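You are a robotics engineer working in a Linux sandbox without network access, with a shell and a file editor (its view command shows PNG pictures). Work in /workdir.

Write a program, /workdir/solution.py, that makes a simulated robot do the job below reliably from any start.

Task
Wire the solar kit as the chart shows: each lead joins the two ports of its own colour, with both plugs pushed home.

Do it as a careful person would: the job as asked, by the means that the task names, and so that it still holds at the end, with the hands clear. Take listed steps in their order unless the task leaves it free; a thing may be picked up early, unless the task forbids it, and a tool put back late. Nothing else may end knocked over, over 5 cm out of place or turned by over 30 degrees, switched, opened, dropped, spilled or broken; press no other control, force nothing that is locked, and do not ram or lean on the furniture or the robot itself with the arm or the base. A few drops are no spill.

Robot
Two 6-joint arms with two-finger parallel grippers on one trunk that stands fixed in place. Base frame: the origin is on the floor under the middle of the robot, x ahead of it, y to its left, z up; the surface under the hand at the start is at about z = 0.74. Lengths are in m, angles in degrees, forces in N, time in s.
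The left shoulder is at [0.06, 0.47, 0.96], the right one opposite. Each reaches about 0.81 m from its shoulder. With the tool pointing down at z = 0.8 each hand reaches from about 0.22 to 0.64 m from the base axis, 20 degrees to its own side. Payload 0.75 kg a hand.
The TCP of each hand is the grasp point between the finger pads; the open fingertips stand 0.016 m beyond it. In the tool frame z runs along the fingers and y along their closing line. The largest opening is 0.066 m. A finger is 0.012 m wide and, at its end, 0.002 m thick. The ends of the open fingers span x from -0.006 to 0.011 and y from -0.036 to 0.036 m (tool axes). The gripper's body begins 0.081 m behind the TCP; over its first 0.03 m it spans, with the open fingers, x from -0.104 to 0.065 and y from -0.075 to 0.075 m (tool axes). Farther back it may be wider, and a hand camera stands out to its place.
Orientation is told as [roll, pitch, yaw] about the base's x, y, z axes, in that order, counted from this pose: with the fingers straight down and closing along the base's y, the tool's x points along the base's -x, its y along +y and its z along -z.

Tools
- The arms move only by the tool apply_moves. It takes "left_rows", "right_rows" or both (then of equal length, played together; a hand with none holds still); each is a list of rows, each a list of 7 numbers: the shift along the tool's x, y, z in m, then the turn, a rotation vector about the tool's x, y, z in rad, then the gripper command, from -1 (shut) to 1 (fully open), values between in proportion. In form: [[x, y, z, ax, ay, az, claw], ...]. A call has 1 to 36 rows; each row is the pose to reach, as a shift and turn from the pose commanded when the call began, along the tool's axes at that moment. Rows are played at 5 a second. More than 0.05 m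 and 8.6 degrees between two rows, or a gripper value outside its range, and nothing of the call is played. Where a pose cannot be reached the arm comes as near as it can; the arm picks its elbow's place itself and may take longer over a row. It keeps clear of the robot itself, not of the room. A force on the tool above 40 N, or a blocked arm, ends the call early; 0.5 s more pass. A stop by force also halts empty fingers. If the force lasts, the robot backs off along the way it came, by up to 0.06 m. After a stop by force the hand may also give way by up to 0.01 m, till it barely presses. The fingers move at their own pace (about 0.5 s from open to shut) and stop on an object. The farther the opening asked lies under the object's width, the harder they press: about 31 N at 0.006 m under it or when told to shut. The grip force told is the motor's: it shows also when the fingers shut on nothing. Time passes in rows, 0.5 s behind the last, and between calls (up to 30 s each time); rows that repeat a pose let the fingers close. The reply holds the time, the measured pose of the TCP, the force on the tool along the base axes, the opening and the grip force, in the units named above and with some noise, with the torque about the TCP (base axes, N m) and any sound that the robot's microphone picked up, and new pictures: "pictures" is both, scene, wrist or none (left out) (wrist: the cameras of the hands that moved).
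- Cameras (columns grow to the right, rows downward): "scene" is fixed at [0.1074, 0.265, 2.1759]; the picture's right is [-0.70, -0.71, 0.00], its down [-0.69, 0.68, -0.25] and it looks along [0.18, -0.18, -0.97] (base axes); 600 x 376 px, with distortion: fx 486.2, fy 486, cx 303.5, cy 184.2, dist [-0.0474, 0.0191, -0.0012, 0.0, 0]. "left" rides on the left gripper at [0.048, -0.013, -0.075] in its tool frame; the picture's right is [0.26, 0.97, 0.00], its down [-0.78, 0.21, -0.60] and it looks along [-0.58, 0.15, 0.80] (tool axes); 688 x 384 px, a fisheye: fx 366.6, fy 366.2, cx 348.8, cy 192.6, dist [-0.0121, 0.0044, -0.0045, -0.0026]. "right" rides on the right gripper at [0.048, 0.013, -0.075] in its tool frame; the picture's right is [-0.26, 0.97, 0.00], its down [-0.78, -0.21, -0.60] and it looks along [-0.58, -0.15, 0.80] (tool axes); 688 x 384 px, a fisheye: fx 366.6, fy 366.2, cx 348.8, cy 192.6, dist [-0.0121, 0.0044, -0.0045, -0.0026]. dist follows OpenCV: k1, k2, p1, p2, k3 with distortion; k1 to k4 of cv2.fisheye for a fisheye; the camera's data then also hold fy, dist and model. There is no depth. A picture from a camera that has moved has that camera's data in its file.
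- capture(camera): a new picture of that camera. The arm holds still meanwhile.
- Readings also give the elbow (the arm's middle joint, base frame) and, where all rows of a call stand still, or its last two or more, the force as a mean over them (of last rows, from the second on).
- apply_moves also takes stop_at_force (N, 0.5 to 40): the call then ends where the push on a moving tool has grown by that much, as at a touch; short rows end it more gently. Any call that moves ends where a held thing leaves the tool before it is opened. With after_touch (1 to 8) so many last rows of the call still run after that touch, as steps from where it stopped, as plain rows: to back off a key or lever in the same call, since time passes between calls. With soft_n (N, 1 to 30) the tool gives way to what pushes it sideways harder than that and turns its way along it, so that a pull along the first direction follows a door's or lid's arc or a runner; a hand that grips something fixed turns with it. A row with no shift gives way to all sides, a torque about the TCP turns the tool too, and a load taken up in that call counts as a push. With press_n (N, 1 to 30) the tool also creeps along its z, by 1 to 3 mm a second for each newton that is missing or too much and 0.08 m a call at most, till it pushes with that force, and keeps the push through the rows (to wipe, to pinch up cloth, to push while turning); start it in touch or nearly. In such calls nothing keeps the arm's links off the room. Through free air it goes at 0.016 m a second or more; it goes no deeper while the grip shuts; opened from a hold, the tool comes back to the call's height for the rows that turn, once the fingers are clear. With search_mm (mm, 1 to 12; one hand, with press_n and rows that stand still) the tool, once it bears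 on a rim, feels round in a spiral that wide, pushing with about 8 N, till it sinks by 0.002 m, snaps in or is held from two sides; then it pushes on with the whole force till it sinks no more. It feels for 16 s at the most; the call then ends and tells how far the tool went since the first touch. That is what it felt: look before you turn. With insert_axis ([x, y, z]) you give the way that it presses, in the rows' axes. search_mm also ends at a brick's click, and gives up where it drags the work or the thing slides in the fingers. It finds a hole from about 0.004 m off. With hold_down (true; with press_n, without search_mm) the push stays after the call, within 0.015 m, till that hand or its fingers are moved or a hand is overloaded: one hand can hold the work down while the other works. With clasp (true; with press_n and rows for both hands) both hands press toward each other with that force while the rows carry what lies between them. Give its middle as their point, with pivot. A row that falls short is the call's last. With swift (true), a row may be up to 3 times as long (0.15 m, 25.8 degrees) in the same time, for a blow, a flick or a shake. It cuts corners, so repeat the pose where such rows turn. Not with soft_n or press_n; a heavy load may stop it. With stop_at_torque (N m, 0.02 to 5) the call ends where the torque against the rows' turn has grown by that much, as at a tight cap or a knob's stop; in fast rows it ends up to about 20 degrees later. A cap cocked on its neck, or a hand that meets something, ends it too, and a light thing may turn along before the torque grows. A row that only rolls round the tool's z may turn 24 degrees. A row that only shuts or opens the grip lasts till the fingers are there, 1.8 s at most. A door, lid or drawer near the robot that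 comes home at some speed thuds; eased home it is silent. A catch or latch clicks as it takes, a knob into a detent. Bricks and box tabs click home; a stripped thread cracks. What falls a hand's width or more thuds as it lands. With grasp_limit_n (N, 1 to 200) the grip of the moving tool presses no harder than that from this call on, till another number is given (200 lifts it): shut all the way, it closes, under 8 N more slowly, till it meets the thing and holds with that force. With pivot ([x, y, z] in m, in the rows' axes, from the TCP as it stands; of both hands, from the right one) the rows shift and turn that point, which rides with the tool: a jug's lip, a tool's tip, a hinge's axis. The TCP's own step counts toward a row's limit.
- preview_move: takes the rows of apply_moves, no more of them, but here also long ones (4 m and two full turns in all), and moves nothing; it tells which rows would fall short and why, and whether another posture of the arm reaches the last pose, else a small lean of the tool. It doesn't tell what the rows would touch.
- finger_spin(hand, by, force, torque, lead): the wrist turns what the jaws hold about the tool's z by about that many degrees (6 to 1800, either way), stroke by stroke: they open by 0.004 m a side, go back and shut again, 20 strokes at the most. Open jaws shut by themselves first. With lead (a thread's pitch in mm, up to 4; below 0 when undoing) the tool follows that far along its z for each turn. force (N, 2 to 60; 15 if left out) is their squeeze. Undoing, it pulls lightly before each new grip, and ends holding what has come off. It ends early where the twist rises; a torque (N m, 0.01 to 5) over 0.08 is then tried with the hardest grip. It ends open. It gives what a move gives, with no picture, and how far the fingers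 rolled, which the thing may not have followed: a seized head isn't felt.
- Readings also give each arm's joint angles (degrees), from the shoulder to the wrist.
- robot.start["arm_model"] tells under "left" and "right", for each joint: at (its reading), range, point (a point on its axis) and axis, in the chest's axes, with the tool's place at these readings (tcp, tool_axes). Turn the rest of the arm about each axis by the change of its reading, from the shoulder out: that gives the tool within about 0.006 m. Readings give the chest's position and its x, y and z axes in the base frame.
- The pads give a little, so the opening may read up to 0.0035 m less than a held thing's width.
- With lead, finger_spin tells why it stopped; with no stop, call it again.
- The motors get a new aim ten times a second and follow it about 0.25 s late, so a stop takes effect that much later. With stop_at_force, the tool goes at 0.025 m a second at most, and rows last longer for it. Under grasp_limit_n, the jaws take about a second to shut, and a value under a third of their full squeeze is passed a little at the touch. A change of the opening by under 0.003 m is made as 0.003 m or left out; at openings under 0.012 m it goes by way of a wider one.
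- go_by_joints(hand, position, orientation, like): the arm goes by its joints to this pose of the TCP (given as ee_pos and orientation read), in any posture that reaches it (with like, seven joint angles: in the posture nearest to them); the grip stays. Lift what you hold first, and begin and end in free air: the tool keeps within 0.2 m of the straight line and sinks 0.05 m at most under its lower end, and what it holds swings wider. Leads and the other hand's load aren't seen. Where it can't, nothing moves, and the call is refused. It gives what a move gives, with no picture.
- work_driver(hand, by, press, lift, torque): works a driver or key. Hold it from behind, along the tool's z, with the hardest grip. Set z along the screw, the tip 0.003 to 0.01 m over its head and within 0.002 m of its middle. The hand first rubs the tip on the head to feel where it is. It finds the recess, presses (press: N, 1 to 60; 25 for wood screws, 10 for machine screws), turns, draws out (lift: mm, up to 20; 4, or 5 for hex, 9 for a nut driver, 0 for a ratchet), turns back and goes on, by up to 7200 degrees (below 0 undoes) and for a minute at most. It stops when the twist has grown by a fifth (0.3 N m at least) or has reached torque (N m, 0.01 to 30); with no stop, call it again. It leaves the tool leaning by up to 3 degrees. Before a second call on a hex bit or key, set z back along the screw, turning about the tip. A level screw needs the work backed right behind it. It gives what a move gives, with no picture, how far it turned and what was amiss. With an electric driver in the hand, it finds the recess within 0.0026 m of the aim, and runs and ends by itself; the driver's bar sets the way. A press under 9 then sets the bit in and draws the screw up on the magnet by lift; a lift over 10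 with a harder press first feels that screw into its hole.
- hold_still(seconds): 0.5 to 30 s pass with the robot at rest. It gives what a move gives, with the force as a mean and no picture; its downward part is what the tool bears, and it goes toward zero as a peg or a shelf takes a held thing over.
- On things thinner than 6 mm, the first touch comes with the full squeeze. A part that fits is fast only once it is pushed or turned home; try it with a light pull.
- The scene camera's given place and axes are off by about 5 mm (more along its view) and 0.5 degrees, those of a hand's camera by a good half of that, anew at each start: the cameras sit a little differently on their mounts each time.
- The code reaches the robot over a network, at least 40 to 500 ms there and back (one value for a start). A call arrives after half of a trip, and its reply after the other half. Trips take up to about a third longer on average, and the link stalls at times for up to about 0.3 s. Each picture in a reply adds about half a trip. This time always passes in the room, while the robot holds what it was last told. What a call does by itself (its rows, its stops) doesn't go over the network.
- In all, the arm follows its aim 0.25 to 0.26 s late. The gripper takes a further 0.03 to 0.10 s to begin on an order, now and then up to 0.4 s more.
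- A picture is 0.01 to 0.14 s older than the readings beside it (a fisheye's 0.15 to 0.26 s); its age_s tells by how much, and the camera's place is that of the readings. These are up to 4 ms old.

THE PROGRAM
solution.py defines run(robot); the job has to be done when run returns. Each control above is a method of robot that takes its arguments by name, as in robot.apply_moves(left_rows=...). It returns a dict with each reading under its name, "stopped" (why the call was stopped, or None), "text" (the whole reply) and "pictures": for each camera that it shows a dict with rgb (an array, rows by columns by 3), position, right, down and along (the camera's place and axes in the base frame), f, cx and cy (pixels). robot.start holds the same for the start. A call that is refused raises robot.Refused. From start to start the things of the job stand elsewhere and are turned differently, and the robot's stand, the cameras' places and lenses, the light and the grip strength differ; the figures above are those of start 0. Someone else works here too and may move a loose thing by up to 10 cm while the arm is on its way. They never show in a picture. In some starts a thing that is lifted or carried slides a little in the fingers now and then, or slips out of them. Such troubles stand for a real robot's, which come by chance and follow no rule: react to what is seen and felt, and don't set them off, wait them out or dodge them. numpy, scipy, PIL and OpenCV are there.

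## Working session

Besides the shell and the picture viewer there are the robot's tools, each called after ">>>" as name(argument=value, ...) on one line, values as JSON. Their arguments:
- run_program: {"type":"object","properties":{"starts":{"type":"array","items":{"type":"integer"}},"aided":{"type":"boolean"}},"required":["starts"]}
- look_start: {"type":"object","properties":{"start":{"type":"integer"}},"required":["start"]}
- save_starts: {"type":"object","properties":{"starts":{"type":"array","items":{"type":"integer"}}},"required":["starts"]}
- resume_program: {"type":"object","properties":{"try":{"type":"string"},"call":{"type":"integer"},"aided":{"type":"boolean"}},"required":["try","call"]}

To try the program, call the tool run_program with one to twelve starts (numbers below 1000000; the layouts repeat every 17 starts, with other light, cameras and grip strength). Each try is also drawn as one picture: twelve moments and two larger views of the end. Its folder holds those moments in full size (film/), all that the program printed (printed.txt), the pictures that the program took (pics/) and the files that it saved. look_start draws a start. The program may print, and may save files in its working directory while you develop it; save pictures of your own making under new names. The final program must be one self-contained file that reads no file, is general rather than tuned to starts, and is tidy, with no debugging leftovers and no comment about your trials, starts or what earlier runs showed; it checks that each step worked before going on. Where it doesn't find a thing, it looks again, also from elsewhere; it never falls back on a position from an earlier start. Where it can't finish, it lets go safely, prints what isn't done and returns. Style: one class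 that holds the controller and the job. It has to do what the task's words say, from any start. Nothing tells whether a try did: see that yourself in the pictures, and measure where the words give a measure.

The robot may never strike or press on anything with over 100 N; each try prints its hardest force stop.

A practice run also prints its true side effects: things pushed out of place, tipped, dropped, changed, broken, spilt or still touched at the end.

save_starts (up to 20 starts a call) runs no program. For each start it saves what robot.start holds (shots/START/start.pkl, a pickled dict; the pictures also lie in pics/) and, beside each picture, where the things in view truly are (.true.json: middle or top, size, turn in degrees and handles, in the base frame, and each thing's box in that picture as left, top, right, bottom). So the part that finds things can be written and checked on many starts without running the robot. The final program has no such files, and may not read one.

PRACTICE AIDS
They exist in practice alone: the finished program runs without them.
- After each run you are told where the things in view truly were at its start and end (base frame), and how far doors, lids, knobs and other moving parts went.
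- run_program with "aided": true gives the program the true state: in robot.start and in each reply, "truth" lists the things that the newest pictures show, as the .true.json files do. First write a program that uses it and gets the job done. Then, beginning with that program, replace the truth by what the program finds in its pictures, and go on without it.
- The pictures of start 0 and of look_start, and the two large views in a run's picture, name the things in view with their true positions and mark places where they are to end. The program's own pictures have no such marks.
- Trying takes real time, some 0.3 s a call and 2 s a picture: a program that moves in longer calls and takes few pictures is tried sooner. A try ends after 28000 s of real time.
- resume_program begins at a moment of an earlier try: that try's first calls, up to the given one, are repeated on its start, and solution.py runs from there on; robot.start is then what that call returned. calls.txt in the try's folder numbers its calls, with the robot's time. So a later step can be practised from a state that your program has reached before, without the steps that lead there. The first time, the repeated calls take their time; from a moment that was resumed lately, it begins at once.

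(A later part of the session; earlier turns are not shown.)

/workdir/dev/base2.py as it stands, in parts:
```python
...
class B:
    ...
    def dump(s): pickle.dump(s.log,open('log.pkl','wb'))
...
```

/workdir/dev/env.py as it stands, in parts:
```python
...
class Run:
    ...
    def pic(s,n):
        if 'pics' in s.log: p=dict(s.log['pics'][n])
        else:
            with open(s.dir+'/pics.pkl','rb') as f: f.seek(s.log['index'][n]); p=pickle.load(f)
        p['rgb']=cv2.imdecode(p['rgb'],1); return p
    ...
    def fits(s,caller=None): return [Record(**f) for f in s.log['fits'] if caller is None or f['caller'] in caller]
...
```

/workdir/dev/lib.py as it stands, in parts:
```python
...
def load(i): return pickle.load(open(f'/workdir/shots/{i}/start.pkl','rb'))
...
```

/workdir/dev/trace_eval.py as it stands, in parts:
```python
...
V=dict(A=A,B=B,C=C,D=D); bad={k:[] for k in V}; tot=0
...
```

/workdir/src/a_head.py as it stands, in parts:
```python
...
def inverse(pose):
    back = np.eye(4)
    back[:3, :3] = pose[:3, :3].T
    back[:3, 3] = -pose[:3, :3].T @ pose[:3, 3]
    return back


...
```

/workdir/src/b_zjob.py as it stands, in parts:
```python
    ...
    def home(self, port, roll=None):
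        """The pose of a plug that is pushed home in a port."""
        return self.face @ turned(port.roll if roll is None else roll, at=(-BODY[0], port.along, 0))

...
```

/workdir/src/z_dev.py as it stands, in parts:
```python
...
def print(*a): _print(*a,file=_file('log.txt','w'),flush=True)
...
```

```bash
cd /workdir && cat src/a_plug.py | sed -n 1,260p
```

```text
# ---------------------------------------------------------------- plugs in pictures

def plug_distance(points):
    """How far points in a plug's frame lie outside its body, pin, sleeve and cord."""
    body = np.linalg.norm(np.maximum(np.abs(points) - BODY + ROUNDING, 0), axis=-1) - ROUNDING
    radius = np.interp(-points[..., 0] - BODY[0], [-0.001, 0, SLEEVE_LENGTH],
                       [PIN_RADIUS, *SLEEVE_RADII])
    stem = np.linalg.norm(points[..., 1:], axis=-1) - radius
    return np.minimum(body, np.maximum(stem, points[..., 0] - BODY[0] - PIN_LENGTH))


def plug_edges():
    """The rounded edges of body and sleeve, as middles, directions and radii."""
    edges = [(np.insert(signs, axis, share) * (BODY - ROUNDING), np.eye(3)[axis], ROUNDING)
             for axis, count in enumerate((10, 6, 6)) for signs in product((-1.0, 1.0), repeat=2)
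             for share in np.linspace(-1, 1, count)]
    edges += [((-BODY[0] - share * SLEEVE_LENGTH, 0, 0), np.eye(3)[0],
               np.interp(share, (0, 1), SLEEVE_RADII)) for share in np.linspace(0.25, 0.9, 4)]
    return [np.array(column) for column in zip(*edges * 2)]


PLUG_EDGES = plug_edges()


def plug_outline(eye):
    """Points on a plug's outline and their normals, for an eye; all in the plug's frame."""
    middles, along, radii = PLUG_EDGES
    normals = unit(np.cross(middles - eye, along))
    normals[len(normals) // 2:] *= -1
    points = middles + radii[:, None] * normals
    past = unit(points - eye)[:, None] * np.linspace(-0.05, 0.05, 41)[:, None]
    free = plug_distance(past + (points + 0.0007 * normals)[:, None]).min(1) > 0.0005
    return points[free], normals[free]


def likeness(rgb, colour):
    """How much of a lead's colour the pixels hold, beyond what wood or its gloss could."""
    own = np.float32(COLOURS[colour])
    others = unit(np.float32([WOOD] if colour == "white" else [WOOD, GLOSS]))
    tests = own - (others @ own)[:, None] * others
    amount = (rgb @ (tests.T / (tests @ own))).min(-1)
    if colour == "white":
        amount = np.minimum(amount, rgb.sum(-1) / own.sum() - 0.12)
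    return 0.08 * np.log(amount.clip(0) + 0.08)


def fit_plug(view, colour, guess, doubt, reach=0.004):
    """Fit a plug's outline to a picture, from a guess with this doubt in its own axes.

    The score is the share of the outline that lies on an edge of the plug's colour."""
    if colour not in view.likeness:
        view.likeness[colour] = likeness(view.smooth, colour)
    image, change = view.likeness[colour], np.zeros(6)
    for wide in reach * np.array([1, 0.7, 0.5, 0.35, 0.25, 0.25]):
        pose = guess @ frame(change[:3], change[3:])
        eye = carried(inverse(pose), view.pose[:3, 3])
        points, normals = plug_outline(eye)
        if len(points) < 10:
            return Record(colour=colour, pose=guess, score=0.0)
        pixel = np.linalg.norm(eye) / view.focal[0]
        steps = np.arange(-wide - 3 * pixel, wide + 3 * pixel, pixel / 3)
        pixels = project(view, carried(pose, points[:, None] + steps[:, None] * normals[:, None]))
        fall = -7.5 * ndimage.gaussian_filter1d(sample(image, pixels), 3, order=1, mode="nearest")
        best = (fall * np.exp(-0.5 * (steps / (1.2 * wide)) ** 2)).argmax(1)
        weight = np.clip(fall[np.arange(len(best)), best] / 0.03, 0, 1)
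        sharp = np.linalg.norm(np.gradient(sample(view.smooth, pixels), axis=1), axis=-1)
        best = (sharp * np.exp(-0.5 * ((steps - steps[best, None]) / (2 * pixel)) ** 2)).argmax(1)
        weight *= in_picture(view, pixels).all(1)
        slopes = np.c_[normals, np.cross(points, normals)]
        step, noise = np.zeros(6), max(1.4 * pixel, 0.0003)
        for _ in range(8):
            error = steps[best] - slopes @ step
            trust = slopes.T * weight / (1 + (error / max(wide / 3, noise / 2)) ** 2) / noise ** 2
            step = np.linalg.solve(trust @ slopes + np.diag(doubt ** -2.0),
                                   trust @ steps[best] - change / doubt ** 2)
        change += step
    agrees = weight * (np.abs(error) < max(1.5 * pixel, 0.0005))
    return Record(colour=colour, pose=guess @ frame(change[:3], change[3:]), score=agrees.mean())


def best_fit(view, colour, likely, doubt, others, wider):
    """Fit from the likely pose and, if that fits poorly, from other guesses with a wider doubt."""
    best = fit_plug(view, colour, likely, doubt)
    if best.score < 0.8:
        other = max((fit_plug(view, colour, guess, wider) for guess in others),
                    key=lambda plug: plug.score)
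        best = other if other.score > best.score + 0.08 else best
    return best


def fit_held(view, colour, likely):
    """Fit a plug between the fingers, where it may have tipped or slid."""
    fits = []
    for handicap, slides, pitches in ((0, [0], [0]), (0.03, [0], (-9, 9)),
                                      (0.08, (-0.006, 0, 0.006), (-18, 0, 18))):
        for x, pitch in product(slides, pitches):
            plug = fit_plug(view, colour, likely @ turned(pitch=pitch, at=(x, 0, 0)), DOUBT_HELD)
            fits.append((plug.score - handicap, plug))
        best = max(fits, key=lambda fit: fit[0])[1]
        if handicap and best.score > 0.7:
            break
    return best


def propped(pose, eye):
    """Poses of a plug resting on cords that look much like this one from the eye."""
    toward = (eye - pose[:3, 3]) / (eye[2] - pose[2, 3])
    return [nudged(pose, toward * (LYING + height - pose[2, 3])) @ turned(roll, pitch)
            for height in (0.002, 0.009, 0.017)
            for roll, pitch in ((0, 0), (0, 12), (0, -12), (-28, 0), (28, 0))]


def tints(rgb):
    """Redness and blueness, in units of the table's own grain, and brightness."""
    red, green, blue = np.moveaxis(np.log(np.asarray(rgb, np.float32) + 4), -1, 0)
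    return np.stack([(red - green) / 0.03, (blue - green) / 0.06, red], -1)


def lead_pixels(rgb):
    """For each pixel the index of the lead colour that it shows; -1 for none, NaN for a finger.

    Light changes the colours, but hardly the way in which they differ from the table's."""
    coarse = rgb[4::8, 4::8]
    plain = (np.linalg.norm(chroma(coarse) - chroma(WOOD), axis=-1) < 0.08) & (coarse[..., 0] > 50)
    usual = np.median(tints(coarse[plain]), 0) if plain.sum() > 30 else tints(WOOD)
    table = ndimage.median_filter(np.where(plain[..., None], tints(coarse), usual), (11, 11, 1))
    apart = tints(rgb) - cv2.resize(table, rgb.shape[1::-1])
    tint, light, level = apart[..., :2], apart[..., 2], rgb.max(-1) / np.exp(usual[2])
    labels = (tint @ unit((tints(list(COLOURS.values())) - tints(WOOD))[:, :2]).T).argmax(-1)
    cold = np.isin(labels, (LABEL["white"], LABEL["blue"]))
    labels[cold] = np.where(light[cold] > -0.15, LABEL["white"], LABEL["blue"])
    least = np.array([LEAST_TINT[colour] for colour in COLOURS])[labels] - 10 * light.clip(-0.3, 0)
    least += 4 * (cold & (level < 0.5))
    labels[(np.linalg.norm(tint, axis=-1) < least) | (level < 0.25)] = -1
    # In glare, only the rim of an orange plug differs from the wood.
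    rimmed = cv2.morphologyEx(np.uint8(labels == LABEL["orange"]), cv2.MORPH_CLOSE,
                              cv2.getStructuringElement(cv2.MORPH_ELLIPSE, (29, 29)))
    labels[(rimmed > 0) & (labels < 0) & ((light > 0.04) | (rgb[..., 0] > 250))] = LABEL["orange"]
    hidden = ndimage.binary_opening((level < 0.42) & (labels < 0), np.ones((13, 13)))
    hidden = ndimage.binary_dilation(hidden, iterations=3) & (labels < 0)
    return np.where(hidden, np.nan, labels).astype(np.float32)


def labels_at(view, points):
    """The lead colours that a picture shows at these places; -1 for none, NaN outside it."""
    pixels = project(view, points)
    inside = in_picture(view, pixels)
    column, row = np.moveaxis(np.where(inside[..., None], pixels.round(), 0).astype(int), -1, 0)
    return np.where(inside, view.labels[row, column], np.nan)


def hidden_by(view, pose, points, beyond=0.002):
    """Whether the camera sees these points through a plug at this pose, or close by it."""
    eye, points = (carried(inverse(pose), place) for place in (view.pose[:3, 3], points))
    along = np.linalg.norm(eye) + np.arange(-0.03, 0.031, 0.003)[:, None]
    return plug_distance(eye + unit(points - eye)[..., None, :] * along).min(-1) < beyond


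def crowding(view, plug):
    """Share of the room that the fingers need at a plug in which other things lie."""
    beside, top = (carried(plug.pose, list(product(np.arange(-0.02, 0.015, 0.002), across, [z])))
                   for across, z in ((np.r_[-16:-8:2, 10:18:2] / 1000, -0.003),
                                     ((-0.003, 0, 0.003), BODY[2])))
    cords = labels_at(view, beside[~hidden_by(view, plug.pose, beside)]) >= 0
    over = labels_at(view, top[hidden_by(view, plug.pose, top, -0.001)])
    return cords.mean() + np.mean((over >= 0) & (over != LABEL[plug.colour]))


def is_solid(view, plug):
    """Whether a fitted outline is all in sight and filled with its colour, but for cords on it."""
    body = list(product(np.arange(-0.013, 0.013, 0.001), np.linspace(-0.004, 0.004, 5), [0.005]))
    sleeve = [(x, 0, 0) for x in np.arange(-0.026, -0.014, 0.001)]
    shown = labels_at(view, carried(plug.pose, body + sleeve))
    return (np.mean(shown == LABEL[plug.colour]) > 0.55 and np.mean(shown < 0) < 0.15
            and np.mean(np.isnan(shown)) < 0.03)


def table_places(middle, reach, kit_front, step=0.002):
    """A grid of places on the table, round a middle and short of the kit."""
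    low = np.maximum(middle[:2] - reach, (kit_front - TABLE_DEPTH, -TABLE_HALF_WIDTH))
    high = np.minimum(middle[:2] + reach, (kit_front - 0.01, TABLE_HALF_WIDTH))
    return np.stack(np.meshgrid(*map(np.arange, low, high, (step, step)), CORD_LYING), -1)[:, :, 0]


def find_plugs(view, colour, kit_front, seated):
    """The plugs of a colour that lie near the camera, leaving out those at the seated poses."""
    eye = view.pose[:3, 3]
    places = table_places(eye, 0.3, kit_front) + (0, 0, LYING - CORD_LYING)
    thick = ndimage.uniform_filter(1.0 * (labels_at(view, places) == LABEL[colour]), 7) > 0.55
    middles = places[thick & (np.linalg.norm(places - eye, axis=-1) < 1.45 * (eye[2] - TABLE))]
    middles = middles[::1 + len(middles) // 800]
    for pose in seated:
        middles = middles[~hidden_by(view, pose, middles)]
    within = [(x, y, 0.002, 1.0) for x in (-0.012, -0.004, 0.004, 0.012) for y in (-0.005, 0.005)]
    within += [(x, 0, -0.001, 0.9) for x in (-0.020, -0.025, -0.030, -0.036)]
    around = [(x, y, 0, -0.6) for x in (-0.026, -0.010, 0.010) for y in (-0.014, 0.014)]
    around += [(x, y, 0, -0.45) for x in (0.026, 0.034) for y in (-0.007, -0.003, 0, 0.003, 0.007)]
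    probes, worth = np.split(np.array(within + around), [3], axis=1)
    yaws = np.arange(0, 360, 10)
    probes = np.array([carried(turned(yaw=yaw), probes) for yaw in yaws])
    shown = labels_at(view, middles[:, None, None] + probes)
    match = np.where(np.isnan(shown), 0.3, shown == LABEL[colour]) @ worth[:, 0]
    plugs = []
    for _ in range(4):
        if not match.size or match.max() < 7:
            break
        place, turn = np.unravel_index(match.argmax(), match.shape)
        guess = turned(yaw=yaws[turn], at=middles[place])
        plug = best_fit(view, colour, guess, DOUBT_FOUND, propped(guess, eye)[::5], DOUBT_PROPPED)
        match[np.linalg.norm(middles - middles[place], axis=1) < 0.008] = 0
        if plug.score > 0.55 and is_solid(view, plug) and all(
                plug_distance(carried(inverse(other.pose), plug.pose[:3, 3])) > 0.004
                for other in plugs):
            plug.crowding, plug.eye = crowding(view, plug), eye
            plugs.append(plug)
            match[plug_distance(carried(inverse(plug.pose), middles)) < 0.005] = 0
    return plugs


def next_aim(misses):
    """Where a hole most likely is, across a port, given where the pin did not go in."""
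    places = np.stack(np.meshgrid(*[np.arange(-0.004, 0.0041, 0.00025)] * 2), -1)
    chance = np.exp(-0.5 * (places ** 2).sum(-1) / 0.0012 ** 2)
    for miss in misses:
        chance *= 1 - 0.85 * np.exp(-(((places - miss) ** 2).sum(-1) / 0.0018 ** 2) ** 2)
    return places.reshape(-1, 2)[ndimage.gaussian_filter(chance, 4).argmax()]


# ---------------------------------------------------------------- cords in pictures

def fused_labels(views, points):
    """The lead colours at these places, each as the nearest camera that sees it shows it."""
    shown = np.array([labels_at(view, points) for view in views])
    ranges = np.array([np.linalg.norm(points - view.pose[:3, 3], axis=-1) for view in views])
    nearest = np.where(np.isnan(shown), np.inf, ranges).argmin(0)
    return np.take_along_axis(shown, nearest[None], 0)[0]


def areas(mask):
    """For each cell of a mask the size of the patch that it belongs to."""
    patches, _ = ndimage.label(mask, np.ones((3, 3)))
    return np.bincount(patches.ravel())[patches] * mask


def trace_lead(colour, places, labels, anchor):
    """A lead's points, how far along its cord each is from a loose plug, and where it is buried.

    The anchor is where the cord leaves a seated plug, if there is one. None if it is not seen."""
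    own = areas(labels == LABEL[colour]) >= 10
    points, bulk = places[own], areas(ndimage.gaussian_filter(1.0 * own, 2.5) > 0.7)[own]
    if len(points) < 100:
        return None
    tree = KDTree(points)
    steps = tree.sparse_distance_matrix(tree, 0.04).tocsr()
    steps.data += 2 * (steps.data - 0.012).clip(0)
    _, parts = connected_components(steps)
    sizes = np.bincount(parts)[parts]
    away = 1.0 * sizes if anchor is None else np.linalg.norm(points - anchor, axis=1)
```

```bash
cd /workdir && sed -n 140,420p src/a_head.py; ls dev/*.py dev/*.sh; cat dev/lib.py 2>/dev/null | head -80
```

```text
def unit(vectors):
    return vectors / np.linalg.norm(vectors, axis=-1, keepdims=True)


def swivel(axis, angles):
    """Rotation matrices about one axis."""
    cross, angle = np.cross(np.eye(3), axis), np.asarray(angles)[..., None, None]
    return np.eye(3) + np.sin(angle) * cross + (1 - np.cos(angle)) * (cross @ cross)


def angle_about(axis, first, second):
    return np.arctan2(np.cross(first, second) @ axis,
                      (first * second).sum(-1) - (first @ axis) * (second @ axis))


def shifted(pose, x=0.0, y=0.0, z=0.0):
    """The pose, or a stack of poses, after a shift along its own axes."""
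    return pose @ frame((x, y, z))


def raised(pose, height):
    return frame((0, 0, height)) @ pose


def heading(pose):
    return np.degrees(np.arctan2(pose[1, 0], pose[0, 0]))


def lean_of(hold):
    return np.degrees(np.arctan2(hold[0, 2], -hold[2, 2]))


def hand_pose(position, lean, yaw=0.0, roll=0.0):
    """Tool pose with the fingers leaning forward from straight down by lean degrees."""
    return turned(roll, 0, yaw, position) @ turned(pitch=-lean) @ FINGERS_DOWN


def cord_hold(lean, yaw, tilt):
    """Tool pose, in a lying cord's frame, with the fingertips on the table astride the cord."""
    hold = turned(tilt, 0, yaw) @ hand_pose((0, 0, 0), lean)
    tip = carried(hold, np.add(FINGERTIP, (FINGER_WIDTH * (0.5 + 0.5 * np.sign(lean)), 0, 0)))
    lower_finger = abs(hold[2, 1]) * (CORD_OPENING / 2 + FINGER_THICKNESS)
    return nudged(hold, (0, 0, TABLE - CORD_LYING + lower_finger) - tip)


# ---------------------------------------------------------------- arms

def read_arm(model, chest):
    tool = np.eye(4)
    tool[:3, :3] = Rotation.from_matrix(np.array(model["tool_axes"]).T).as_matrix()
    tool[:3, 3] = np.add(model["tcp"], chest)
    return Record(at=np.radians(model["at"])[JOINTS], range=np.radians(model["range"])[JOINTS],
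                  points=np.array(model["point"])[JOINTS] + chest,
                  axes=unit(np.array(model["axis"])[JOINTS]), tool=tool)


def links(arm, angles):
    """How each link has moved from the model's posture; angles may be a stack of postures."""
    change = np.asarray(angles) - arm.at
    moved, chain = np.eye(4), []
    for index, (axis, point) in enumerate(zip(arm.axes, arm.points)):
        joint = np.tile(np.eye(4), change.shape[:-1] + (1, 1))
        joint[..., :3, :3] = swivel(axis, change[..., index])
        joint[..., :3, 3] = point - joint[..., :3, :3] @ point
        moved = moved @ joint
        chain.append(moved)
    return chain


def tool_at(arm, angles):
    return links(arm, angles)[-1] @ arm.tool


def mounting(arm, errors):
    """The motion of a whole arm by the errors of its mount."""
    shoulder = frame(arm.points[1])
    return shoulder @ frame((0, 0, errors[12]), (*errors[13:], 0)) @ inverse(shoulder)


def solve_joints(arm, goals):
    """Joint angles for a tool pose or a stack of them, elbow up; NaN where out of reach."""
    motion = goals @ inverse(arm.tool)
    shoulder, elbow, wrist = arm.points[[1, 2, 4]]
    upper, fore = np.linalg.norm([elbow - shoulder, wrist - elbow], axis=1)
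    centre = (motion @ np.r_[wrist, 1])[..., :3] - shoulder
    angles = np.tile(arm.at, centre.shape[:-1] + (1,))

    def before(joint, vectors):
        return np.einsum("...ij,...i->...j", links(arm, angles)[joint - 1][..., :3, :3], vectors)

    def bent(joint, vector):
        return swivel(arm.axes[joint], angles[..., joint] - arm.at[joint]) @ vector

    angles[..., 0] += angle_about(arm.axes[0], wrist - shoulder, centre)
    cosine = ((centre ** 2).sum(-1) - upper ** 2 - fore ** 2) / (2 * upper * fore)
    angles[..., 2] += np.arccos(np.where(np.abs(cosine) < 1, cosine, np.nan))
    angles[..., 2] -= angle_about(arm.axes[2], elbow - shoulder, wrist - elbow)
    angles[..., 1] += angle_about(arm.axes[1], elbow - shoulder + bent(2, wrist - elbow),
                                  before(1, centre))
    pointing = before(3, motion[..., :3, :3] @ arm.axes[5])
    angles[..., 4] = np.arccos(np.clip(pointing @ arm.axes[3], -1, 1))
    angles[..., 3] += angle_about(arm.axes[3], bent(4, arm.axes[5]), pointing)
    angles[..., 5] += angle_about(arm.axes[5], arm.axes[4],
                                  before(5, motion[..., :3, :3] @ arm.axes[4]))
    return (angles + np.pi) % (2 * np.pi) - np.pi


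def levers(arm, angles, point):
    """How a point on the tool moves with each joint."""
    return np.array([np.cross(link[:3, :3] @ axis, point - carried(link, centre))
                     for link, axis, centre in zip(links(arm, angles), arm.axes, arm.points)])


def joint_margin(arm, angles):
    """Degrees left to the nearest joint stop, stretched elbow or straight wrist."""
    lowest = np.maximum(arm.range[:, 0], np.radians([-180, -180, 25, -180, 5, -180]))
    margin = np.minimum(angles - lowest, arm.range[:, 1] - angles).min(-1)
    return np.nan_to_num(np.degrees(margin), nan=-180)


# ---------------------------------------------------------------- pictures

def project(view, points):
    """Pixels of base-frame points in a hand camera's fisheye picture."""
    local = (np.asarray(points) - view.pose[:3, 3]) @ view.pose[:3, :3]
    radius = np.hypot(local[..., 0], local[..., 1]) + 1e-12
    angle = np.minimum(np.arctan2(radius, local[..., 2]), 1.3)
    bent = angle * np.polyval(view.lens, angle ** 2)
    return local[..., :2] * (bent / radius)[..., None] * view.focal + view.middle


def rays(view, pixels):
    """Base-frame directions of a hand camera's pixels."""
    flat = (np.asarray(pixels, float) - view.middle) / view.focal
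    bent = np.linalg.norm(flat, axis=-1, keepdims=True) + 1e-12
    angle = bent
    for _ in range(6):
        angle = bent / np.polyval(view.lens, angle ** 2)
    return np.concatenate([flat / bent * np.sin(angle), np.cos(angle)], -1) @ view.pose[:3, :3].T


def in_picture(view, pixels):
    return ((pixels > 1) & (pixels < np.flip(view.rgb.shape[:2]) - 2)).all(-1)


def sample(image, pixels):
    """The image's values at these pixels; zero outside it."""
    grid = np.asarray(pixels, np.float32)
    flat = grid if grid.ndim == 3 else grid.reshape(1, -1, 2)
    values = cv2.remap(image, flat[..., 0], flat[..., 1], cv2.INTER_LINEAR)
    return values.reshape(grid.shape[:-1] + image.shape[2:])


def chroma(rgb):
    """Colour with the brightness taken out."""
    rgb = np.asarray(rgb, np.float32) + 4
    return rgb / rgb.sum(-1, keepdims=True)


def colour_name(rgb):
    """The lead colour nearest in hue, or white where there is little hue."""
    row = np.float32([[rgb, *COLOURS.values()]])
    hue, saturation, _ = cv2.cvtColor(row, cv2.COLOR_RGB2HSV)[0].T
    if saturation[0] < 0.33 and not 190 < hue[0] < 330:
        return "white"
    apart = np.abs((hue[1:] - hue[0] + 180) % 360 - 180) + 360 * (saturation[1:] < 0.33)
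    return list(COLOURS)[apart.argmin()]


def fit_circle(points):
    terms = np.c_[2 * points, np.ones(len(points))]
    *middle, rest = np.linalg.lstsq(terms, (points ** 2).sum(1), rcond=None)[0]
    radius = np.sqrt(rest + np.dot(middle, middle))
    return np.array(middle), radius, np.abs(np.linalg.norm(points - middle, axis=1) - radius)


def find_rings(view, face):
    """Whole port rings in a picture. The ports lie in the yz plane of the pose face."""
    axes, eye = face[:3, :3], view.pose[:3, 3]
    light = cv2.GaussianBlur(view.rgb.max(2), (0, 0), 0.7)
    angles = np.linspace(0, 2 * np.pi, 48, endpoint=False)
    spokes = np.c_[np.cos(angles), np.sin(angles)]
    scale = np.linspace(0.72, 1.3, 40)

    def toward(flat):
        return np.concatenate([np.ones(flat.shape[:-1] + (1,)), flat], -1) @ axes.T

    rings = []
    for level in np.geomspace(45, 190, 10):
        outlines, tree = cv2.findContours((light > level).astype(np.uint8), cv2.RETR_CCOMP,
                                          cv2.CHAIN_APPROX_NONE)
        for outline, (_, _, hole, parent) in zip(outlines, tree[0] if outlines else []):
            if parent >= 0 or hole < 0 or not 40 < len(outline) < 500:
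                continue
            ahead = rays(view, outline[:, 0]) @ axes
            if ahead[:, 0].min() < 0.45:
                continue
            middle, radius, error = fit_circle(ahead[:, 1:] / ahead[:, :1])
            if error.mean() > 0.06 * radius or any(
                    np.linalg.norm(middle - ring.flat) < radius for ring in rings):
                continue
            for _ in range(2):
                flat = middle + radius * scale[None, :, None] * spokes[:, None]
                colours = sample(view.rgb, project(view, eye + toward(flat)))
                colour = np.median(colours[:, :4], (0, 1))
                profile = colours[..., colour.argmax()]
                half = (profile[:, :4].mean(1) + profile[:, -12:].min(1)) / 2
                edge = [np.interp(-h, np.maximum.accumulate(-p), scale)
                        for h, p in zip(half, profile)]
                middle, radius, error = fit_circle(middle + radius * np.c_[edge] * spokes)
            hub = sample(light, project(view, eye + toward(middle + 0.4 * radius * spokes)))
            if error.max() < 0.07 * radius and np.median(hub) < 0.75 * colour.max():
                rings.append(Record(flat=middle, rgb=colour, ray=unit(toward(middle)),
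                                    place=eye + toward(middle) * RING_RADIUS / radius))
    return rings
dev/a_head_v1.py
dev/a_head_v4.py
dev/a_plug_v3.py
dev/a_plug_v4.py
dev/amt.py
dev/attempts.py
dev/b_robot_v1.py
dev/b_robot_v4.py
dev/b_zjob_v1.py
dev/b_zjob_v2.py
dev/b_zjob_v3.py
dev/b_zjob_v4.py
dev/b_zjob_v5.py
dev/ba.py
dev/base.py
dev/base2.py
dev/brief.sh
dev/cal3.py
dev/checks.py
dev/colstat.py
dev/colstat2.py
dev/contact.py
dev/cords.py
dev/depths.py
dev/dry.py
dev/ends.py
dev/env.py
dev/errfit.py
dev/fitdev.py
dev/fric.py
dev/held.py
dev/held_data.py
dev/heldeval.py
dev/holds.py
dev/kin.py
dev/lib.py
dev/mkstate.py
dev/montage.py
dev/newfit.py
dev/plan.py
dev/plugfit.py
dev/push.py
dev/rings.py
dev/scans.py
dev/scenes.py
dev/seq.py
dev/sfm.py
dev/show.sh
dev/sol.py
dev/sol_019.py
dev/sol_020.py
dev/sol_021.py
dev/sol_024.py
dev/sol_026_clean.py
dev/sortsim.py
dev/sum.sh
dev/sw.py
dev/sweeps.py
dev/t.py
dev/t1.py
dev/t2.py
dev/t_cal.py
dev/trace_data.py
dev/trace_eval.py
dev/truth.py
dev/x1.py
dev/x2.py
dev/x3.py
dev/x4.py
dev/x5.py
dev/x6.py
dev/x7.py
dev/x_base.py
dev/x_exp_v1.py
dev/z_dev_v4.py
import pickle, json, numpy as np, cv2, os
def load(i): return pickle.load(open(f'/workdir/shots/{i}/start.pkl','rb'))
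def loadpic(path):
    p=json.load(open(path.replace('.png','.json')))
    p['rgb']=cv2.imread(path)[...,::-1].copy()
    return p
class Cam:
    def __init__(s,p):
        s.p=np.array(p['position'],float); R=np.array([p['right'],p['down'],p['along']],float).T
        u,_,vt=np.linalg.svd(R); s.R=u@vt
        s.K=np.array([[p['f'],0,p['cx']],[0,p.get('fy',p['f']),p['cy']],[0,0,1]]); s.d=np.array(p['dist'],float); s.fish=p['model']=='fisheye'; s.rgb=p['rgb']
    def projc(s,c):
        c=np.asarray(c,float)
        if s.fish:
            r=np.hypot(c[...,0],c[...,1])+1e-12; t=np.arctan2(r,c[...,2]); t2=t*t
            k=t*(1+t2*(s.d[0]+t2*(s.d[1]+t2*(s.d[2]+t2*s.d[3]))))/r
            x,y=c[...,0]*k,c[...,1]*k
        else:
            a,b=c[...,0]/c[...,2],c[...,1]/c[...,2]; r2=a*a+b*b; k1,k2,p1,p2,k3=s.d
            k=1+r2*(k1+r2*(k2+r2*k3)); x=a*k+2*p1*a*b+p2*(r2+2*a*a); y=b*k+p1*(r2+2*b*b)+2*p2*a*b
        return np.stack([s.K[0,0]*x+s.K[0,2],s.K[1,1]*y+s.K[1,2]],-1)
    def proj(s,P): return s.projc((np.asarray(P,float)-s.p)@s.R)
    def rayc(s,uv):
        uv=np.asarray(uv,float); sh=uv.shape[:-1]; q=uv.reshape(-1,1,2)
        if s.fish:
            x=(q[:,0,0]-s.K[0,2])/s.K[0,0]; y=(q[:,0,1]-s.K[1,2])/s.K[1,1]; rd=np.hypot(x,y)+1e-12; t=rd.copy()
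            for _ in range(8):
                t2=t*t; t=rd/(1+t2*(s.d[0]+t2*(s.d[1]+t2*(s.d[2]+t2*s.d[3]))))
            v=np.stack([x/rd*np.sin(t),y/rd*np.sin(t),np.cos(t)],-1)
        else:
            n=cv2.undistortPoints(q,s.K,s.d)[:,0]; v=np.c_[n,np.ones(len(n))]; v/=np.linalg.norm(v,axis=1)[:,None]
        return v.reshape(sh+(3,))
    def ray(s,uv): return s.rayc(uv)@s.R.T
    def onz(s,uv,z):
        r=s.ray(uv); return s.p+r*((z-s.p[2])/r[...,2])[...,None]
    def ortho(s,z=0.747,x=(0.15,0.75),y=(-0.6,0.6),res=0.001):
        X,Y=np.meshgrid(np.arange(x[1],x[0],-res),np.arange(y[1],y[0],-res),indexing='ij')
        uv=s.proj(np.stack([X,Y,np.full_like(X,z)],-1)).astype(np.float32)
        return cv2.remap(s.rgb,uv[...,0],uv[...,1],cv2.INTER_CUBIC)
def save(name,img): cv2.imwrite('/workdir/dev/'+name,np.ascontiguousarray(img[...,::-1]))
def grid(L,n):
    L=list(L)
    while len(L)%n: L.append(np.zeros_like(L[0]))
    return np.vstack([np.hstack(L[i:i+n]) for i in range(0,len(L),n)])
```

```bash
cd /workdir && cat dev/env.py; cat dev/checks.py; cat dev/sol.py | head -20; cat dev/push.py
```

```text
import sys,time,glob; sys.path.insert(0,'/workdir/dev')
from lib import *
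exec(''.join(open(f).read() for f in sorted(glob.glob('/workdir/src/[ab]_*.py'))))
np.set_printoptions(suppress=True,precision=2,linewidth=220)
class Fake:
    def __init__(s,i): s.start=load(i)
def raw_view(p,pose=None):
    read=np.eye(4); read[:3,:3]=Rotation.from_matrix(np.array([p['right'],p['down'],p['along']]).T).as_matrix(); read[:3,3]=p['position']
    v=Record(rgb=np.asarray(p['rgb'],np.float32),pose=read if pose is None else pose,lens=np.r_[np.flip(p['dist']),1.0],focal=np.array([p['f'],p['fy']]),middle=np.array([p['cx'],p['cy']]),likeness={})
    v.smooth=cv2.GaussianBlur(v.rgb,(0,0),0.7); v.labels=lead_pixels(v.smooth); return v
def overlay(im,view,fit,M=np.eye(3)[:2],col=(0,255,255),r=3):
    eye=carried(inverse(fit.pose),view.pose[:3,3]); pts,_=plug_outline(eye); uv=project(view,carried(fit.pose,pts))
    T=lambda p:tuple(np.round((M@np.r_[p,1])*4).astype(int))
    for p in uv: cv2.circle(im,T(p),r,col,-1,cv2.LINE_AA,2)
    cv2.circle(im,T(project(view,carried(fit.pose,(BODY[0]+PIN_LENGTH,0,0)))),10,(255,0,255),1,cv2.LINE_AA,2)
def draw(view,fit,size=300,text='',wide=0.033):
    c=project(view,fit.pose[:3,3]); span=wide/distance(fit.pose,view.pose)*view.focal[0]; k=size/2/span
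    M=np.array([[-k,0,size/2+k*c[0]],[0,-k,size/2+k*c[1]]]); im=cv2.warpAffine(view.rgb,M,(size,size),flags=cv2.INTER_CUBIC).clip(0,255).astype(np.uint8)
    overlay(im,view,fit,M); cv2.putText(im,'%s %.2f'%(text,fit.score),(4,14),0,0.45,(255,255,255),1,cv2.LINE_AA); return im
def label_image(view):
    pal=np.array(list(COLOURS.values())+[(0,0,0)],np.uint8); return np.where(np.isnan(view.labels)[...,None],60,pal[np.nan_to_num(view.labels).astype(int)]).astype(np.uint8)
class Run:
    def __init__(s,name):
        s.dir=sorted(glob.glob(f'/workdir/runs/{name}*'))[0]; s.log=pickle.load(open(s.dir+'/log.pkl','rb')); s.V={v['n']:v for v in s.log['views']}
    def pic(s,n):
        if 'pics' in s.log: p=dict(s.log['pics'][n])
        else:
            with open(s.dir+'/pics.pkl','rb') as f: f.seek(s.log['index'][n]); p=pickle.load(f)
        p['rgb']=cv2.imdecode(p['rgb'],1); return p
    def view(s,n):
        d=s.V[n]; v=raw_view(s.pic(n),d['pose']); v.__dict__.update(d); return v
    def scenes(s): return [n for n in s.log.get('pics') or s.log['index'] if n not in s.V]
    def fits(s,caller=None): return [Record(**f) for f in s.log['fits'] if caller is None or f['caller'] in caller]
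    def text(s,n): return [c[2]['text'] for c in s.log['calls'] if c[2]['n']==n][0]
def tag(im,t):
    im=np.ascontiguousarray(im).astype(np.uint8); cv2.putText(im,str(t),(4,16),0,0.55,(0,255,255),1,cv2.LINE_AA); return im
def top(view,x=(0.2,0.6),y=(-0.3,0.3),res=0.001,z=0.745):
    X,Y=np.meshgrid(np.arange(x[1],x[0],-res),np.arange(y[1],y[0],-res),indexing='ij')
    return sample(view.rgb,project(view,np.stack([X,Y,np.full_like(X,z)],-1))).clip(0,255).astype(np.uint8)
def states(R,start):
    w=SolarKitWiring(Fake(start)); out=[]
    for n,(name,k,rep) in enumerate(R.log['calls'],1):
        w.reading={**w.reading,**rep}
        if name!='apply_moves': continue
        whole=not rep['stopped'] and 'out of reach' not in rep['text']
        for hand in HANDS:
            rows=k.get(hand+'_rows')
            if not rows: continue
            w.aim[hand]=w.aim[hand]@frame(rows[-1][:3],rows[-1][3:6]) if whole else w.read_pose(hand)
            arm=w.arm[hand]; q=w.joints(hand); chain=np.array(links(arm,q)); tool=w.read_pose(hand)
            axes=np.einsum('nij,nj->ni',chain[:,:3,:3],arm.axes); pts=np.einsum('nij,nj->ni',chain[:,:3,:3],arm.points)+chain[:,:3,3]
            J=np.vstack([np.cross(axes,tool[:3,3]-pts).T,axes.T]); W=np.r_[rep[hand+'_force'],rep[hand+'_moment']]
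            out.append(Record(n=n,hand=hand,whole=whole,q=q,J=J,W=W,tau=-J.T@W,dq=np.linalg.solve(J,gap(w.aim[hand],tool)),aim=w.aim[hand],tool=tool,rows=len(rows),text=rep['text']))
    return out

def states2(R,start):
    w=SolarKitWiring(Fake(start)); out=[]; first=True
    for n,(name,k,rep) in enumerate(R.log['calls'],1):
        w.reading={**w.reading,**rep}; n=rep['n']
        if name!='apply_moves': continue
        for hand in HANDS:
            rows=k.get(hand+'_rows')
            if rep['stopped']: w.aim[hand]=w.read_pose(hand)
            if not rows: continue
            if not rep['stopped']: w.aim[hand]=w.aim[hand]@frame(rows[-1][:3],rows[-1][3:6])
            arm=w.arm[hand]; q=w.joints(hand); chain=np.array(links(arm,q)); tool=w.read_pose(hand)
            axes=np.einsum('nij,nj->ni',chain[:,:3,:3],arm.axes); pts=np.einsum('nij,nj->ni',chain[:,:3,:3],arm.points)+chain[:,:3,3]
            J=np.vstack([np.cross(axes,tool[:3,3]-pts).T,axes.T]); W=np.r_[rep[hand+'_force'],rep[hand+'_moment']]
            out.append(Record(n=n,hand=hand,whole=not rep['stopped'],q=q,J=J,W=W,tau=-J.T@W,dq=np.linalg.solve(J,gap(w.aim[hand],tool)),aim=w.aim[hand],tool=tool,rows=len(rows),text=rep['text']))
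    return out
# refit all 'check' pictures with the present code
exec(open('/workdir/dev/env.py').read())
for name in sys.argv[1:]:
    R=Run(name); out=[]; ims=[]
    for f in R.fits(['check']):
        v=R.view(f.n); home=f.guess
        p=best_fit(v,f.colour,home,DOUBT_SEATED,[shifted(home,-0.005)@turned(pitch=q) for q in (0,8)],DOUBT_STARTED)
        d=gap(inverse(home)@p.pose,np.eye(4)); e=gap(inverse(home)@f.pose,np.eye(4))
        T=[t for t in R.pic(f.n)['truth'] if t['name']==f.colour+' plug' and np.linalg.norm(t['centre']-home[:3,3])<0.02]
        if abs(p.score-f.score)>0.02 or p.score<0.6 or d[0]<-0.003:
            print(name,f.n,f.colour,'old %.2f %.1f'%(f.score,e[0]*1000),'new %.2f'%p.score,d[:3]*1000,np.degrees(d[3:]),(T[0]['centre'][0],T[0]['tilt']) if T else '')
"""Wire the solar kit: each lead joins the two ports of its own colour.

The hand cameras and the joints are calibrated on the ports' rings. Each plug is then found
on the table, gripped by its sides, measured in the fingers, pushed home and looked at again.
"""
from types import SimpleNamespace as Record

import cv2
import numpy as np
from scipy import ndimage
from scipy.optimize import least_squares
from scipy.spatial.transform import Rotation

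HANDS = ("left", "right")
SIDE = {"left": 1, "right": -1}
JOINTS = [0, 1, 3, 4, 5, 6]
FINGERS_DOWN = np.diag([-1.0, 1.0, -1.0, 1.0])
FULL_OPENING = 0.066

# The kit's parts (m). A plug's frame lies in the middle of its body, with x toward the pin.
# push.py RUN colour FIRST LAST
exec(open('/workdir/dev/env.py').read())
def show(name,colour,a,b):
    R=Run(name); start=int(R.dir.split("start")[-1])
    w=SolarKitWiring(Fake(start)); w.errors=R.log['end']['errors']
    calls={c[2]['n']:c for c in R.log['calls']}
    print(name)
    for s in states2(R,start):
        if a<=s.n<=b:
            P=w.correction(s.hand,s.q)@s.tool
            T=[t for t in calls[s.n][2].get('truth',[]) if t['name']==colour+' plug']
            t=min(T,key=lambda t:np.linalg.norm(t['centre']-P[:3,3])) if T else None
            e=Rotation.from_matrix(P[:3,:3]@FINGERS_DOWN[:3,:3]).as_euler('yxz',degrees=True)
            print(s.n,s.hand[0],s.rows,'P',(P[:3,3]*1000).round(1),e.round(1),'F',s.W[:3].round(),'M',s.W[3:].round(1),'op',round(calls[s.n][2][s.hand+'_opening']*1000,1),t and ((np.array(t['centre'])*1000),t['yaw'],t['tilt']),'snap'*('snap' in s.text),'' if s.whole else 'STOP')
    return t
if __name__=='__main__':
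    a=sys.argv[1:]
    while a: t=show(a[0],a[1],int(a[2]),int(a[3])); a=a[4:]
    print(t)
```

```bash
cd /workdir && cat > dev/seat_data.py <<'EOF'
# collect all views taken in check / fit_seated with the truth
exec(open('/workdir/dev/env.py').read())
out=[]
for d in sorted(sum([glob.glob('/workdir/runs/%s/log.pkl'%a) for a in sys.argv[1:]],[])):
    name=d.split('/')[-2]; R=Run(name)
    if not R.dir.endswith(name): R.dir='/workdir/runs/'+name; R.log=pickle.load(open(d,'rb')); R.V={v['n']:v for v in R.log['views']}
    for f in R.fits(['check','fit_seated']):
        if f.n not in R.V: continue
        p=R.pic(f.n); home=f.guess
        T=[t for t in p['truth'] if t['name']==f.colour+' plug' and np.linalg.norm(t['centre']-home[:3,3])<0.02]
        if not T: continue
        p['rgb']=cv2.imencode('.png',p['rgb'])[1]
        out.append(dict(run=name,n=f.n,colour=f.colour,home=home,pose=f.pose,score=f.score,true=T[0],pic=p,view=R.V[f.n]))
pickle.dump(out,open('/workdir/dev/seat.pkl','wb')); print(len(out))
for x in range(508,521):
    s=np.array([-(inverse(o['home'])@o['pose'])[0,3]*1000 for o in out if round(o['true']['centre'][0]*1000)==x and o['score']>0.5])
    if len(s): print(x,len(s),s.mean().round(2),s.std().round(2),s.min().round(1),s.max().round(1))
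EOF
python dev/seat_data.py '019_*' '020_*' '021_*' '023_*' '025_*'
```

```text
452
515 4 2.8 0.63 1.9 3.6
516 20 2.66 1.39 -0.4 5.6
517 16 2.33 2.62 -1.3 10.6
518 24 1.2 1.26 -0.6 5.4
519 187 0.25 0.95 -2.7 3.2
520 193 0.12 0.66 -4.1 2.2
```

```bash
cd /workdir && for r in 025_start58 025_start59 025_start66; do grep " push " runs/$r/log.txt | sed -e 's/.*push[^F]*F/F/' -e "s/\['heard: snap'\]/ SNAP/" -e 's/t[0-9]*\/-\?[0-9]*//g' -e 's/([-0-9.,]*)//g' | cut -c1-190; done; ls runs/025_start58 | tr '\n' ' '; tail -22 runs/025_start58/log.txt | cut -c1-200
```

```text
F7+0:5.2[22] F12-1:3.0[24] F16-3:0.3[28] F20-4:-2.5[34] SNAP F0+0:-2.4[22]
F7+0:4.5[24] F12-1:2.1[30] F16-1:-0.2[14] F20-2:-2.4[31] SNAP F0+0:-2.4[22]
F7+0:6.1[22] F12-1:3.5[17] F16-4:-0.5[22] SNAP F0+0:-0.5[11]
F7+0:7.8[12] F12-1:4.8[20] F16-5:3.1[32] F20-5:2.3[30] F23-3:-1.1[35] SNAP F0+0:-1.2[16]
F7+0:4.8[13] F12-1:3.2[13] F16-2:1.4[22] F20-3:-1.7[21] SNAP F0+0:-2.0[8]
F7+0:5.5[19] F12-1:3.9[17] F16-1:1.9[22] F20-2:-2.1[31] SNAP F0+0:-2.1[14]
F7+0:6.4[19] F12-1:3.9[21] F16-4:2.2[30] F20-5:-1.7[32] SNAP F0+0:-1.6[16]
F7+0:5.2[15] F12-1:3.4[27] F16-0:0.7[26] F20-3:-1.9[39] SNAP F0+0:-1.7[16]
F7+0:3.5[20] F12-1:1.0[25] F16-1:-3.2[28] SNAP F0+0:-3.2[14]
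F7+0:4.1[12] F12-1:2.1[16] F16-1:0.1[20] F20-2:-2.8[25] SNAP F0+0:-3.0[6]
F7+0:4.0[14] F12-1:1.0[19] F16-3:-1.9[26] SNAP F0+0:-2.0[17]
F7+0:5.1[13] F12-1:0.4[20] F16-1:-1.4[33] SNAP F0+0:-1.1[4]
F7+0:5.8[24] F12-1:5.0[26] F16-1:3.1[28] F20-1:2.1[32] F23-2:-2.1[33] SNAP F0+0:-2.1[14]
F7+0:5.8[17] F12-1:2.7[20] F16-6:-2.1[24] SNAP F0+0:-2.1[13]
F7+0:7.0[8] F12-1:4.6[12] F16-9:2.3[25] F20-7:0.0[22] F23-9:-2.0[29] SNAP F0+0:-2.2[11]
F7+0:4.9[24] F12-1:2.4[23] F16-0:1.3[26] F20-2:-2.1[27] SNAP F0+0:-3.0[11]
F7+0:7.7[22] F12-1:5.5[18] F16-6:2.7[30] F20-5:2.0[35] F23-6:1.0[37] F26-6:0.6[3]['stopped in row 2 (left hand): force 40 N '] F0+0:0.5[15]
F7+0:3.6[17] F12-1:3.4[25] F16-3:3.4[34] F20-4:2.4[37] F23-4:2.6[2]['stopped in row 3 (left hand): force 40 N '] F0+0:2.5[9]
F7+0:5.2[22] F12-1:5.0[30] F16-2:4.9[38] F0+0:5.0[6]
F7+0:5.8[12] F12-1:3.7[25] F16-2:2.2[28] F20-4:-0.4[27] SNAP F0+0:-0.9[4]
F7+0:5.7[12] F12-1:0.6[22] F16-2:-1.6[31] SNAP F0+0:-1.5[7]
F7+0:4.4[11] F12-1:2.6[16] F16-2:-0.5[24] F20-4:-2.7[31] SNAP F0+0:-2.6[8]
F7+0:4.7[15] F12-1:1.0[25] F16+2:-2.0[37] F20-2:-3.7[36] SNAP F0+0:-3.8[22]
F7+0:4.4[17] F12-1:3.2[21] F16-2:2.2[27] F20-3:-1.9[25] SNAP F0+0:-1.9[8]
F7+0:4.5[13] F12-1:1.9[24] F16-1:-2.7[31] SNAP F0+0:-2.7[18]
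F7+0:4.6[16] F12-1:4.0[25] F16-2:3.7[23] F20-4:1.6[21] F23-4:-1.3[26] F26-5:-4.1[35] SNAP F0+0:-4.0[5]
F7+0:3.4[15] F12-1:1.2[20] F16-2:-2.9[17] SNAP F0+0:-3.2[9]
F7+0:8.1[26] F12-1:4.4[18] F16-6:0.2[25] SNAP F0+0:0.1[12]
F7+0:5.2[15] F12-1:2.4[15] F16-2:-1.2[25] SNAP F0+0:-1.0[13]
F7+0:5.3[15] F12-1:5.1[20] F16-2:4.6[22] F20-5:1.8[30] F23-4:-1.1[28] F26-6:-2.7[41] SNAP F0+0:-2.8[12]
F7+0:5.0[12] F12-1:3.0[24] F16-4:0.4[27] F20-5:-2.6[36] SNAP F0+0:-2.5[11]
F7+0:4.7[14] F12-1:1.6[17] F16-1:-1.5[21] F20-3:-3.2[36] SNAP F0+0:-3.0[15]
F7+0:6.1[20] F12-1:4.1[24] F16-1:2.9[26] F20-2:1.5[31] F23-3:-2.0[20] SNAP F0+0:-1.6[11]
F7+0:5.2[12] F12-1:3.3[14] F16-2:-0.3[20] SNAP F0+0:-0.3[9]
F7+0:5.8[17] F12-1:4.7[13] F16-2:3.4[19] F20-2:2.9[31] F23-4:-0.7[28] SNAP F0+0:-0.9[19]
F7+0:3.8[13] F12-1:1.9[18] F16-2:-2.0[21] SNAP F0+0:-2.3[13]
F7+0:5.0[13] F12-1:3.4[21] F16-4:-0.2[28] F20-5:-3.1[33] SNAP F0+0:-2.8[21]
F7+0:5.9[18] F12-1:3.9[20] F16-0:2.1[27] F20-3:-2.0[26] SNAP F0+0:-2.0[11]
F7+0:5.8[11] F12-1:4.3[20] F16-2:3.1[21] F20-3:0.4[27] F23-4:-2.3[28] SNAP F0+0:-1.7[10]
F7+0:4.1[13] F12-1:2.1[22] F16-1:0.8[26] F20-2:-2.7[24] SNAP F0+0:-3.3[13]
F7+0:3.5[15] F12-1:0.6[23] F16+0:-1.6[22] F20-3:-4.2[31] SNAP F0+0:-4.2[16]
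F7+0:5.0[14] F12-1:2.5[20] F16-3:-1.2[22] F20-4:-2.8[36] SNAP F0+0:-2.7[12]
F7+0:4.8[13] F12-1:1.5[18] F16-2:-1.3[24] SNAP F0+0:-1.4[18]
F7+0:6.4[19] F12-1:4.4[18] F16-1:2.7[26] F20-2:-0.0[25] F23-3:-2.0[40] SNAP F0+0:-1.8[20]
F7+0:4.4[18] F12-1:2.5[19] F16-3:0.3[28] F20-3:-3.4[27] SNAP F0+0:-3.7[17]
calls.txt ck_120.pkl ck_139.pkl ck_168.pkl ck_196.pkl ck_225.pkl ck_255.pkl ck_284.pkl ck_313.pkl ck_339.pkl ck_35.pkl ck_367.pkl ck_393.pkl ck_420.pkl ck_450.pkl ck_476.pkl ck_504.pkl ck_530.pkl ck_556.pkl ck_582.pkl ck_607.pkl ck_63.pkl ck_632.pkl ck_660.pkl ck_91.pkl film film.png log.pkl log.txt pics pics.pkl printed.txt solution.py 672            fit measure_hold purple 0.85 [-0.1 -0.5  0.3] [ 0.4 -0.8 -0.2] 
683  1168      push 15.7(-1.1,-1.1) 12.9(-0.3,-0.2) 10.1(-1.0,-0.5) 7.1(-0.3,-1.2) F7+0:5.8(-0.4,-0.8)[17] F12-1:2.7(-0.3,0.6)[20] F16-6:-2.1(-0.6,0.4)[24]['heard: snap'] F0+0:-2.1(-0.7,0.2)[13]
684  1170      set_fingers r P[ 519. -409.  794.] miss[-0.1 -0.8  0.5] F[-8. -1.  5.] op 25.0 
686            fit check purple 0.79 [0.7 0.1 0. ] [ 0.3  0.  -0. ] 
686  1172 WIRED purple
688            fit check purple 0.81 [ 0.2  0.4 -0.1] [ 0.9  0.  -0.2] 
690            fit check blue 0.80 [ 1.4  0.3 -0.1] [ 2.1  0.2 -0.3] 
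692            fit check green 0.85 [-0.6  0.5 -0.1] [ 0.9 -0.  -0.7] true[-1.  0.  0.] yaw-0 tilt91
694            fit check orange 0.67 [ 0.5  0.4 -0. ] [ 1.4  0.1 -0.3] true[-2.  0.  0.] yaw+0 tilt90
696            fit check purple 0.82 [ 0.5  0.2 -0. ] [0.3 0.1 0.1] 
698            fit check blue 0.82 [-0.8  0.4 -0.1] [-0.   0.2 -0.2] 
700            fit check green 0.85 [-0.1 -0.2  0. ] [0.7 0.1 0. ] true[-1.  1. -0.] yaw+1 tilt91
702            fit check orange 0.70 [-0.7 -0.7  0.1] [-0.8  0.2  1.3] true[-2. -0. -0.] yaw+1 tilt91
705            fit check white 0.95 [-1.  -0.2 -0.1] [ 0.5 -0.   0.4] true[-2.  0. -1.] yaw+1 tilt93
707            fit check red 0.73 [-0.1  0.2  0.1] [-0.4  0.1 -0.2] true[-2.  0. -0.] yaw+0 tilt90
709            fit check yellow 0.71 [0.  0.1 0. ] [-0.6  0.1  0.1] true[-2.  0. -0.] yaw+0 tilt90
711            fit check white 0.91 [-0.8 -0.4 -0.1] [0.  0.2 0.5] true[-2.  0.  0.] yaw+1 tilt91
713            fit check red 0.70 [ 0.8 -0.2  0. ] [-0.2 -0.   0.1] true[-3.  0. -0.] yaw+0 tilt90
715            fit check yellow 0.69 [0.7 0.1 0. ] [-0.4  0.1  0.2] true[-3. -0. -0.] yaw-0 tilt90
All leads are wired.
717  1222 CAL 61 [536.5   0.  782. ] -0.10 yel385/6 red277/4 whi185/4 yel108/6 red72/4 whi36/3 ora0/4 gre-36/5 blu-72/4 pur-108/5 ora-175/2 gre-256/3 blu-338/7 pur-412/4
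Sat Jan  2 03:44:41 2027 cpu 74 wired 14
```

```bash
cd /workdir && cat > dev/snaps.py <<'EOF'
import pickle,glob,re,sys,numpy as np
rows=[]
for f in sorted(sum([glob.glob('runs/%s/log.txt'%a) for a in sys.argv[1:]],[])):
    try: L=pickle.load(open(f[:-3]+'pkl','rb'))
    except Exception: continue
    calls={c[2]['n']:c[2] for c in L['calls']}; colour=None
    for line in open(f):
        m=re.search(r'(INSERT \w+|AGAIN) (\w+)',line)
        if m: colour=m[2]
        m=re.findall(r'F(\d+)[-+]?\d*:([-\d.]+)\([^)]*\)\[(\d+)\]([^F]*)',line)
        if ' push ' in line and m:
            n=int(line.split()[0])
            for i,(F,s,R,rest) in enumerate(m):
                if 'snap' in rest and i:
                    r=calls[min(n+3,max(calls))]; hand='left' if 'left_rows' in [c[1] for c in L['calls'] if c[2]['n']==n][0] else 'right'
                    P=np.array(calls[n][hand+'_ee_pos'])
                    T=[t for t in r['truth'] if t['name']==colour+' plug' and np.linalg.norm(t['centre']-P)<0.04]
                    if T: rows.append((round(T[0]['centre'][0]*1000),int(F),int(R),float(s),float(m[i-1][1])-float(s)))
rows=np.array(rows); np.set_printoptions(suppress=True,precision=1,linewidth=200)
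for x in np.unique(rows[:,0]):
    r=rows[rows[:,0]==x]; print(x,len(r),'F,R,short,step',r[:,1:].mean(0),r[:,1:].std(0))
    if x<519: print(r)
EOF
python dev/snaps.py '019_*' '02[0-5]_*'
```

```text
518.0 4 F,R,short,step [15.2 10.8 -1.2  0.8] [10.2  8.5  1.   0.4]
[[518.   26.    2.   -1.    1.3]
 [518.    0.   16.   -2.7   0.8]
 [518.   23.    3.   -1.1   0.9]
 [518.   12.   22.    0.    0.2]]
519.0 94 F,R,short,step [19.6 24.9 -1.4  2.6] [ 3.3 10.   1.   1. ]
520.0 100 F,R,short,step [19.  28.8 -1.7  3. ] [2.4 6.  0.9 0.8]
```

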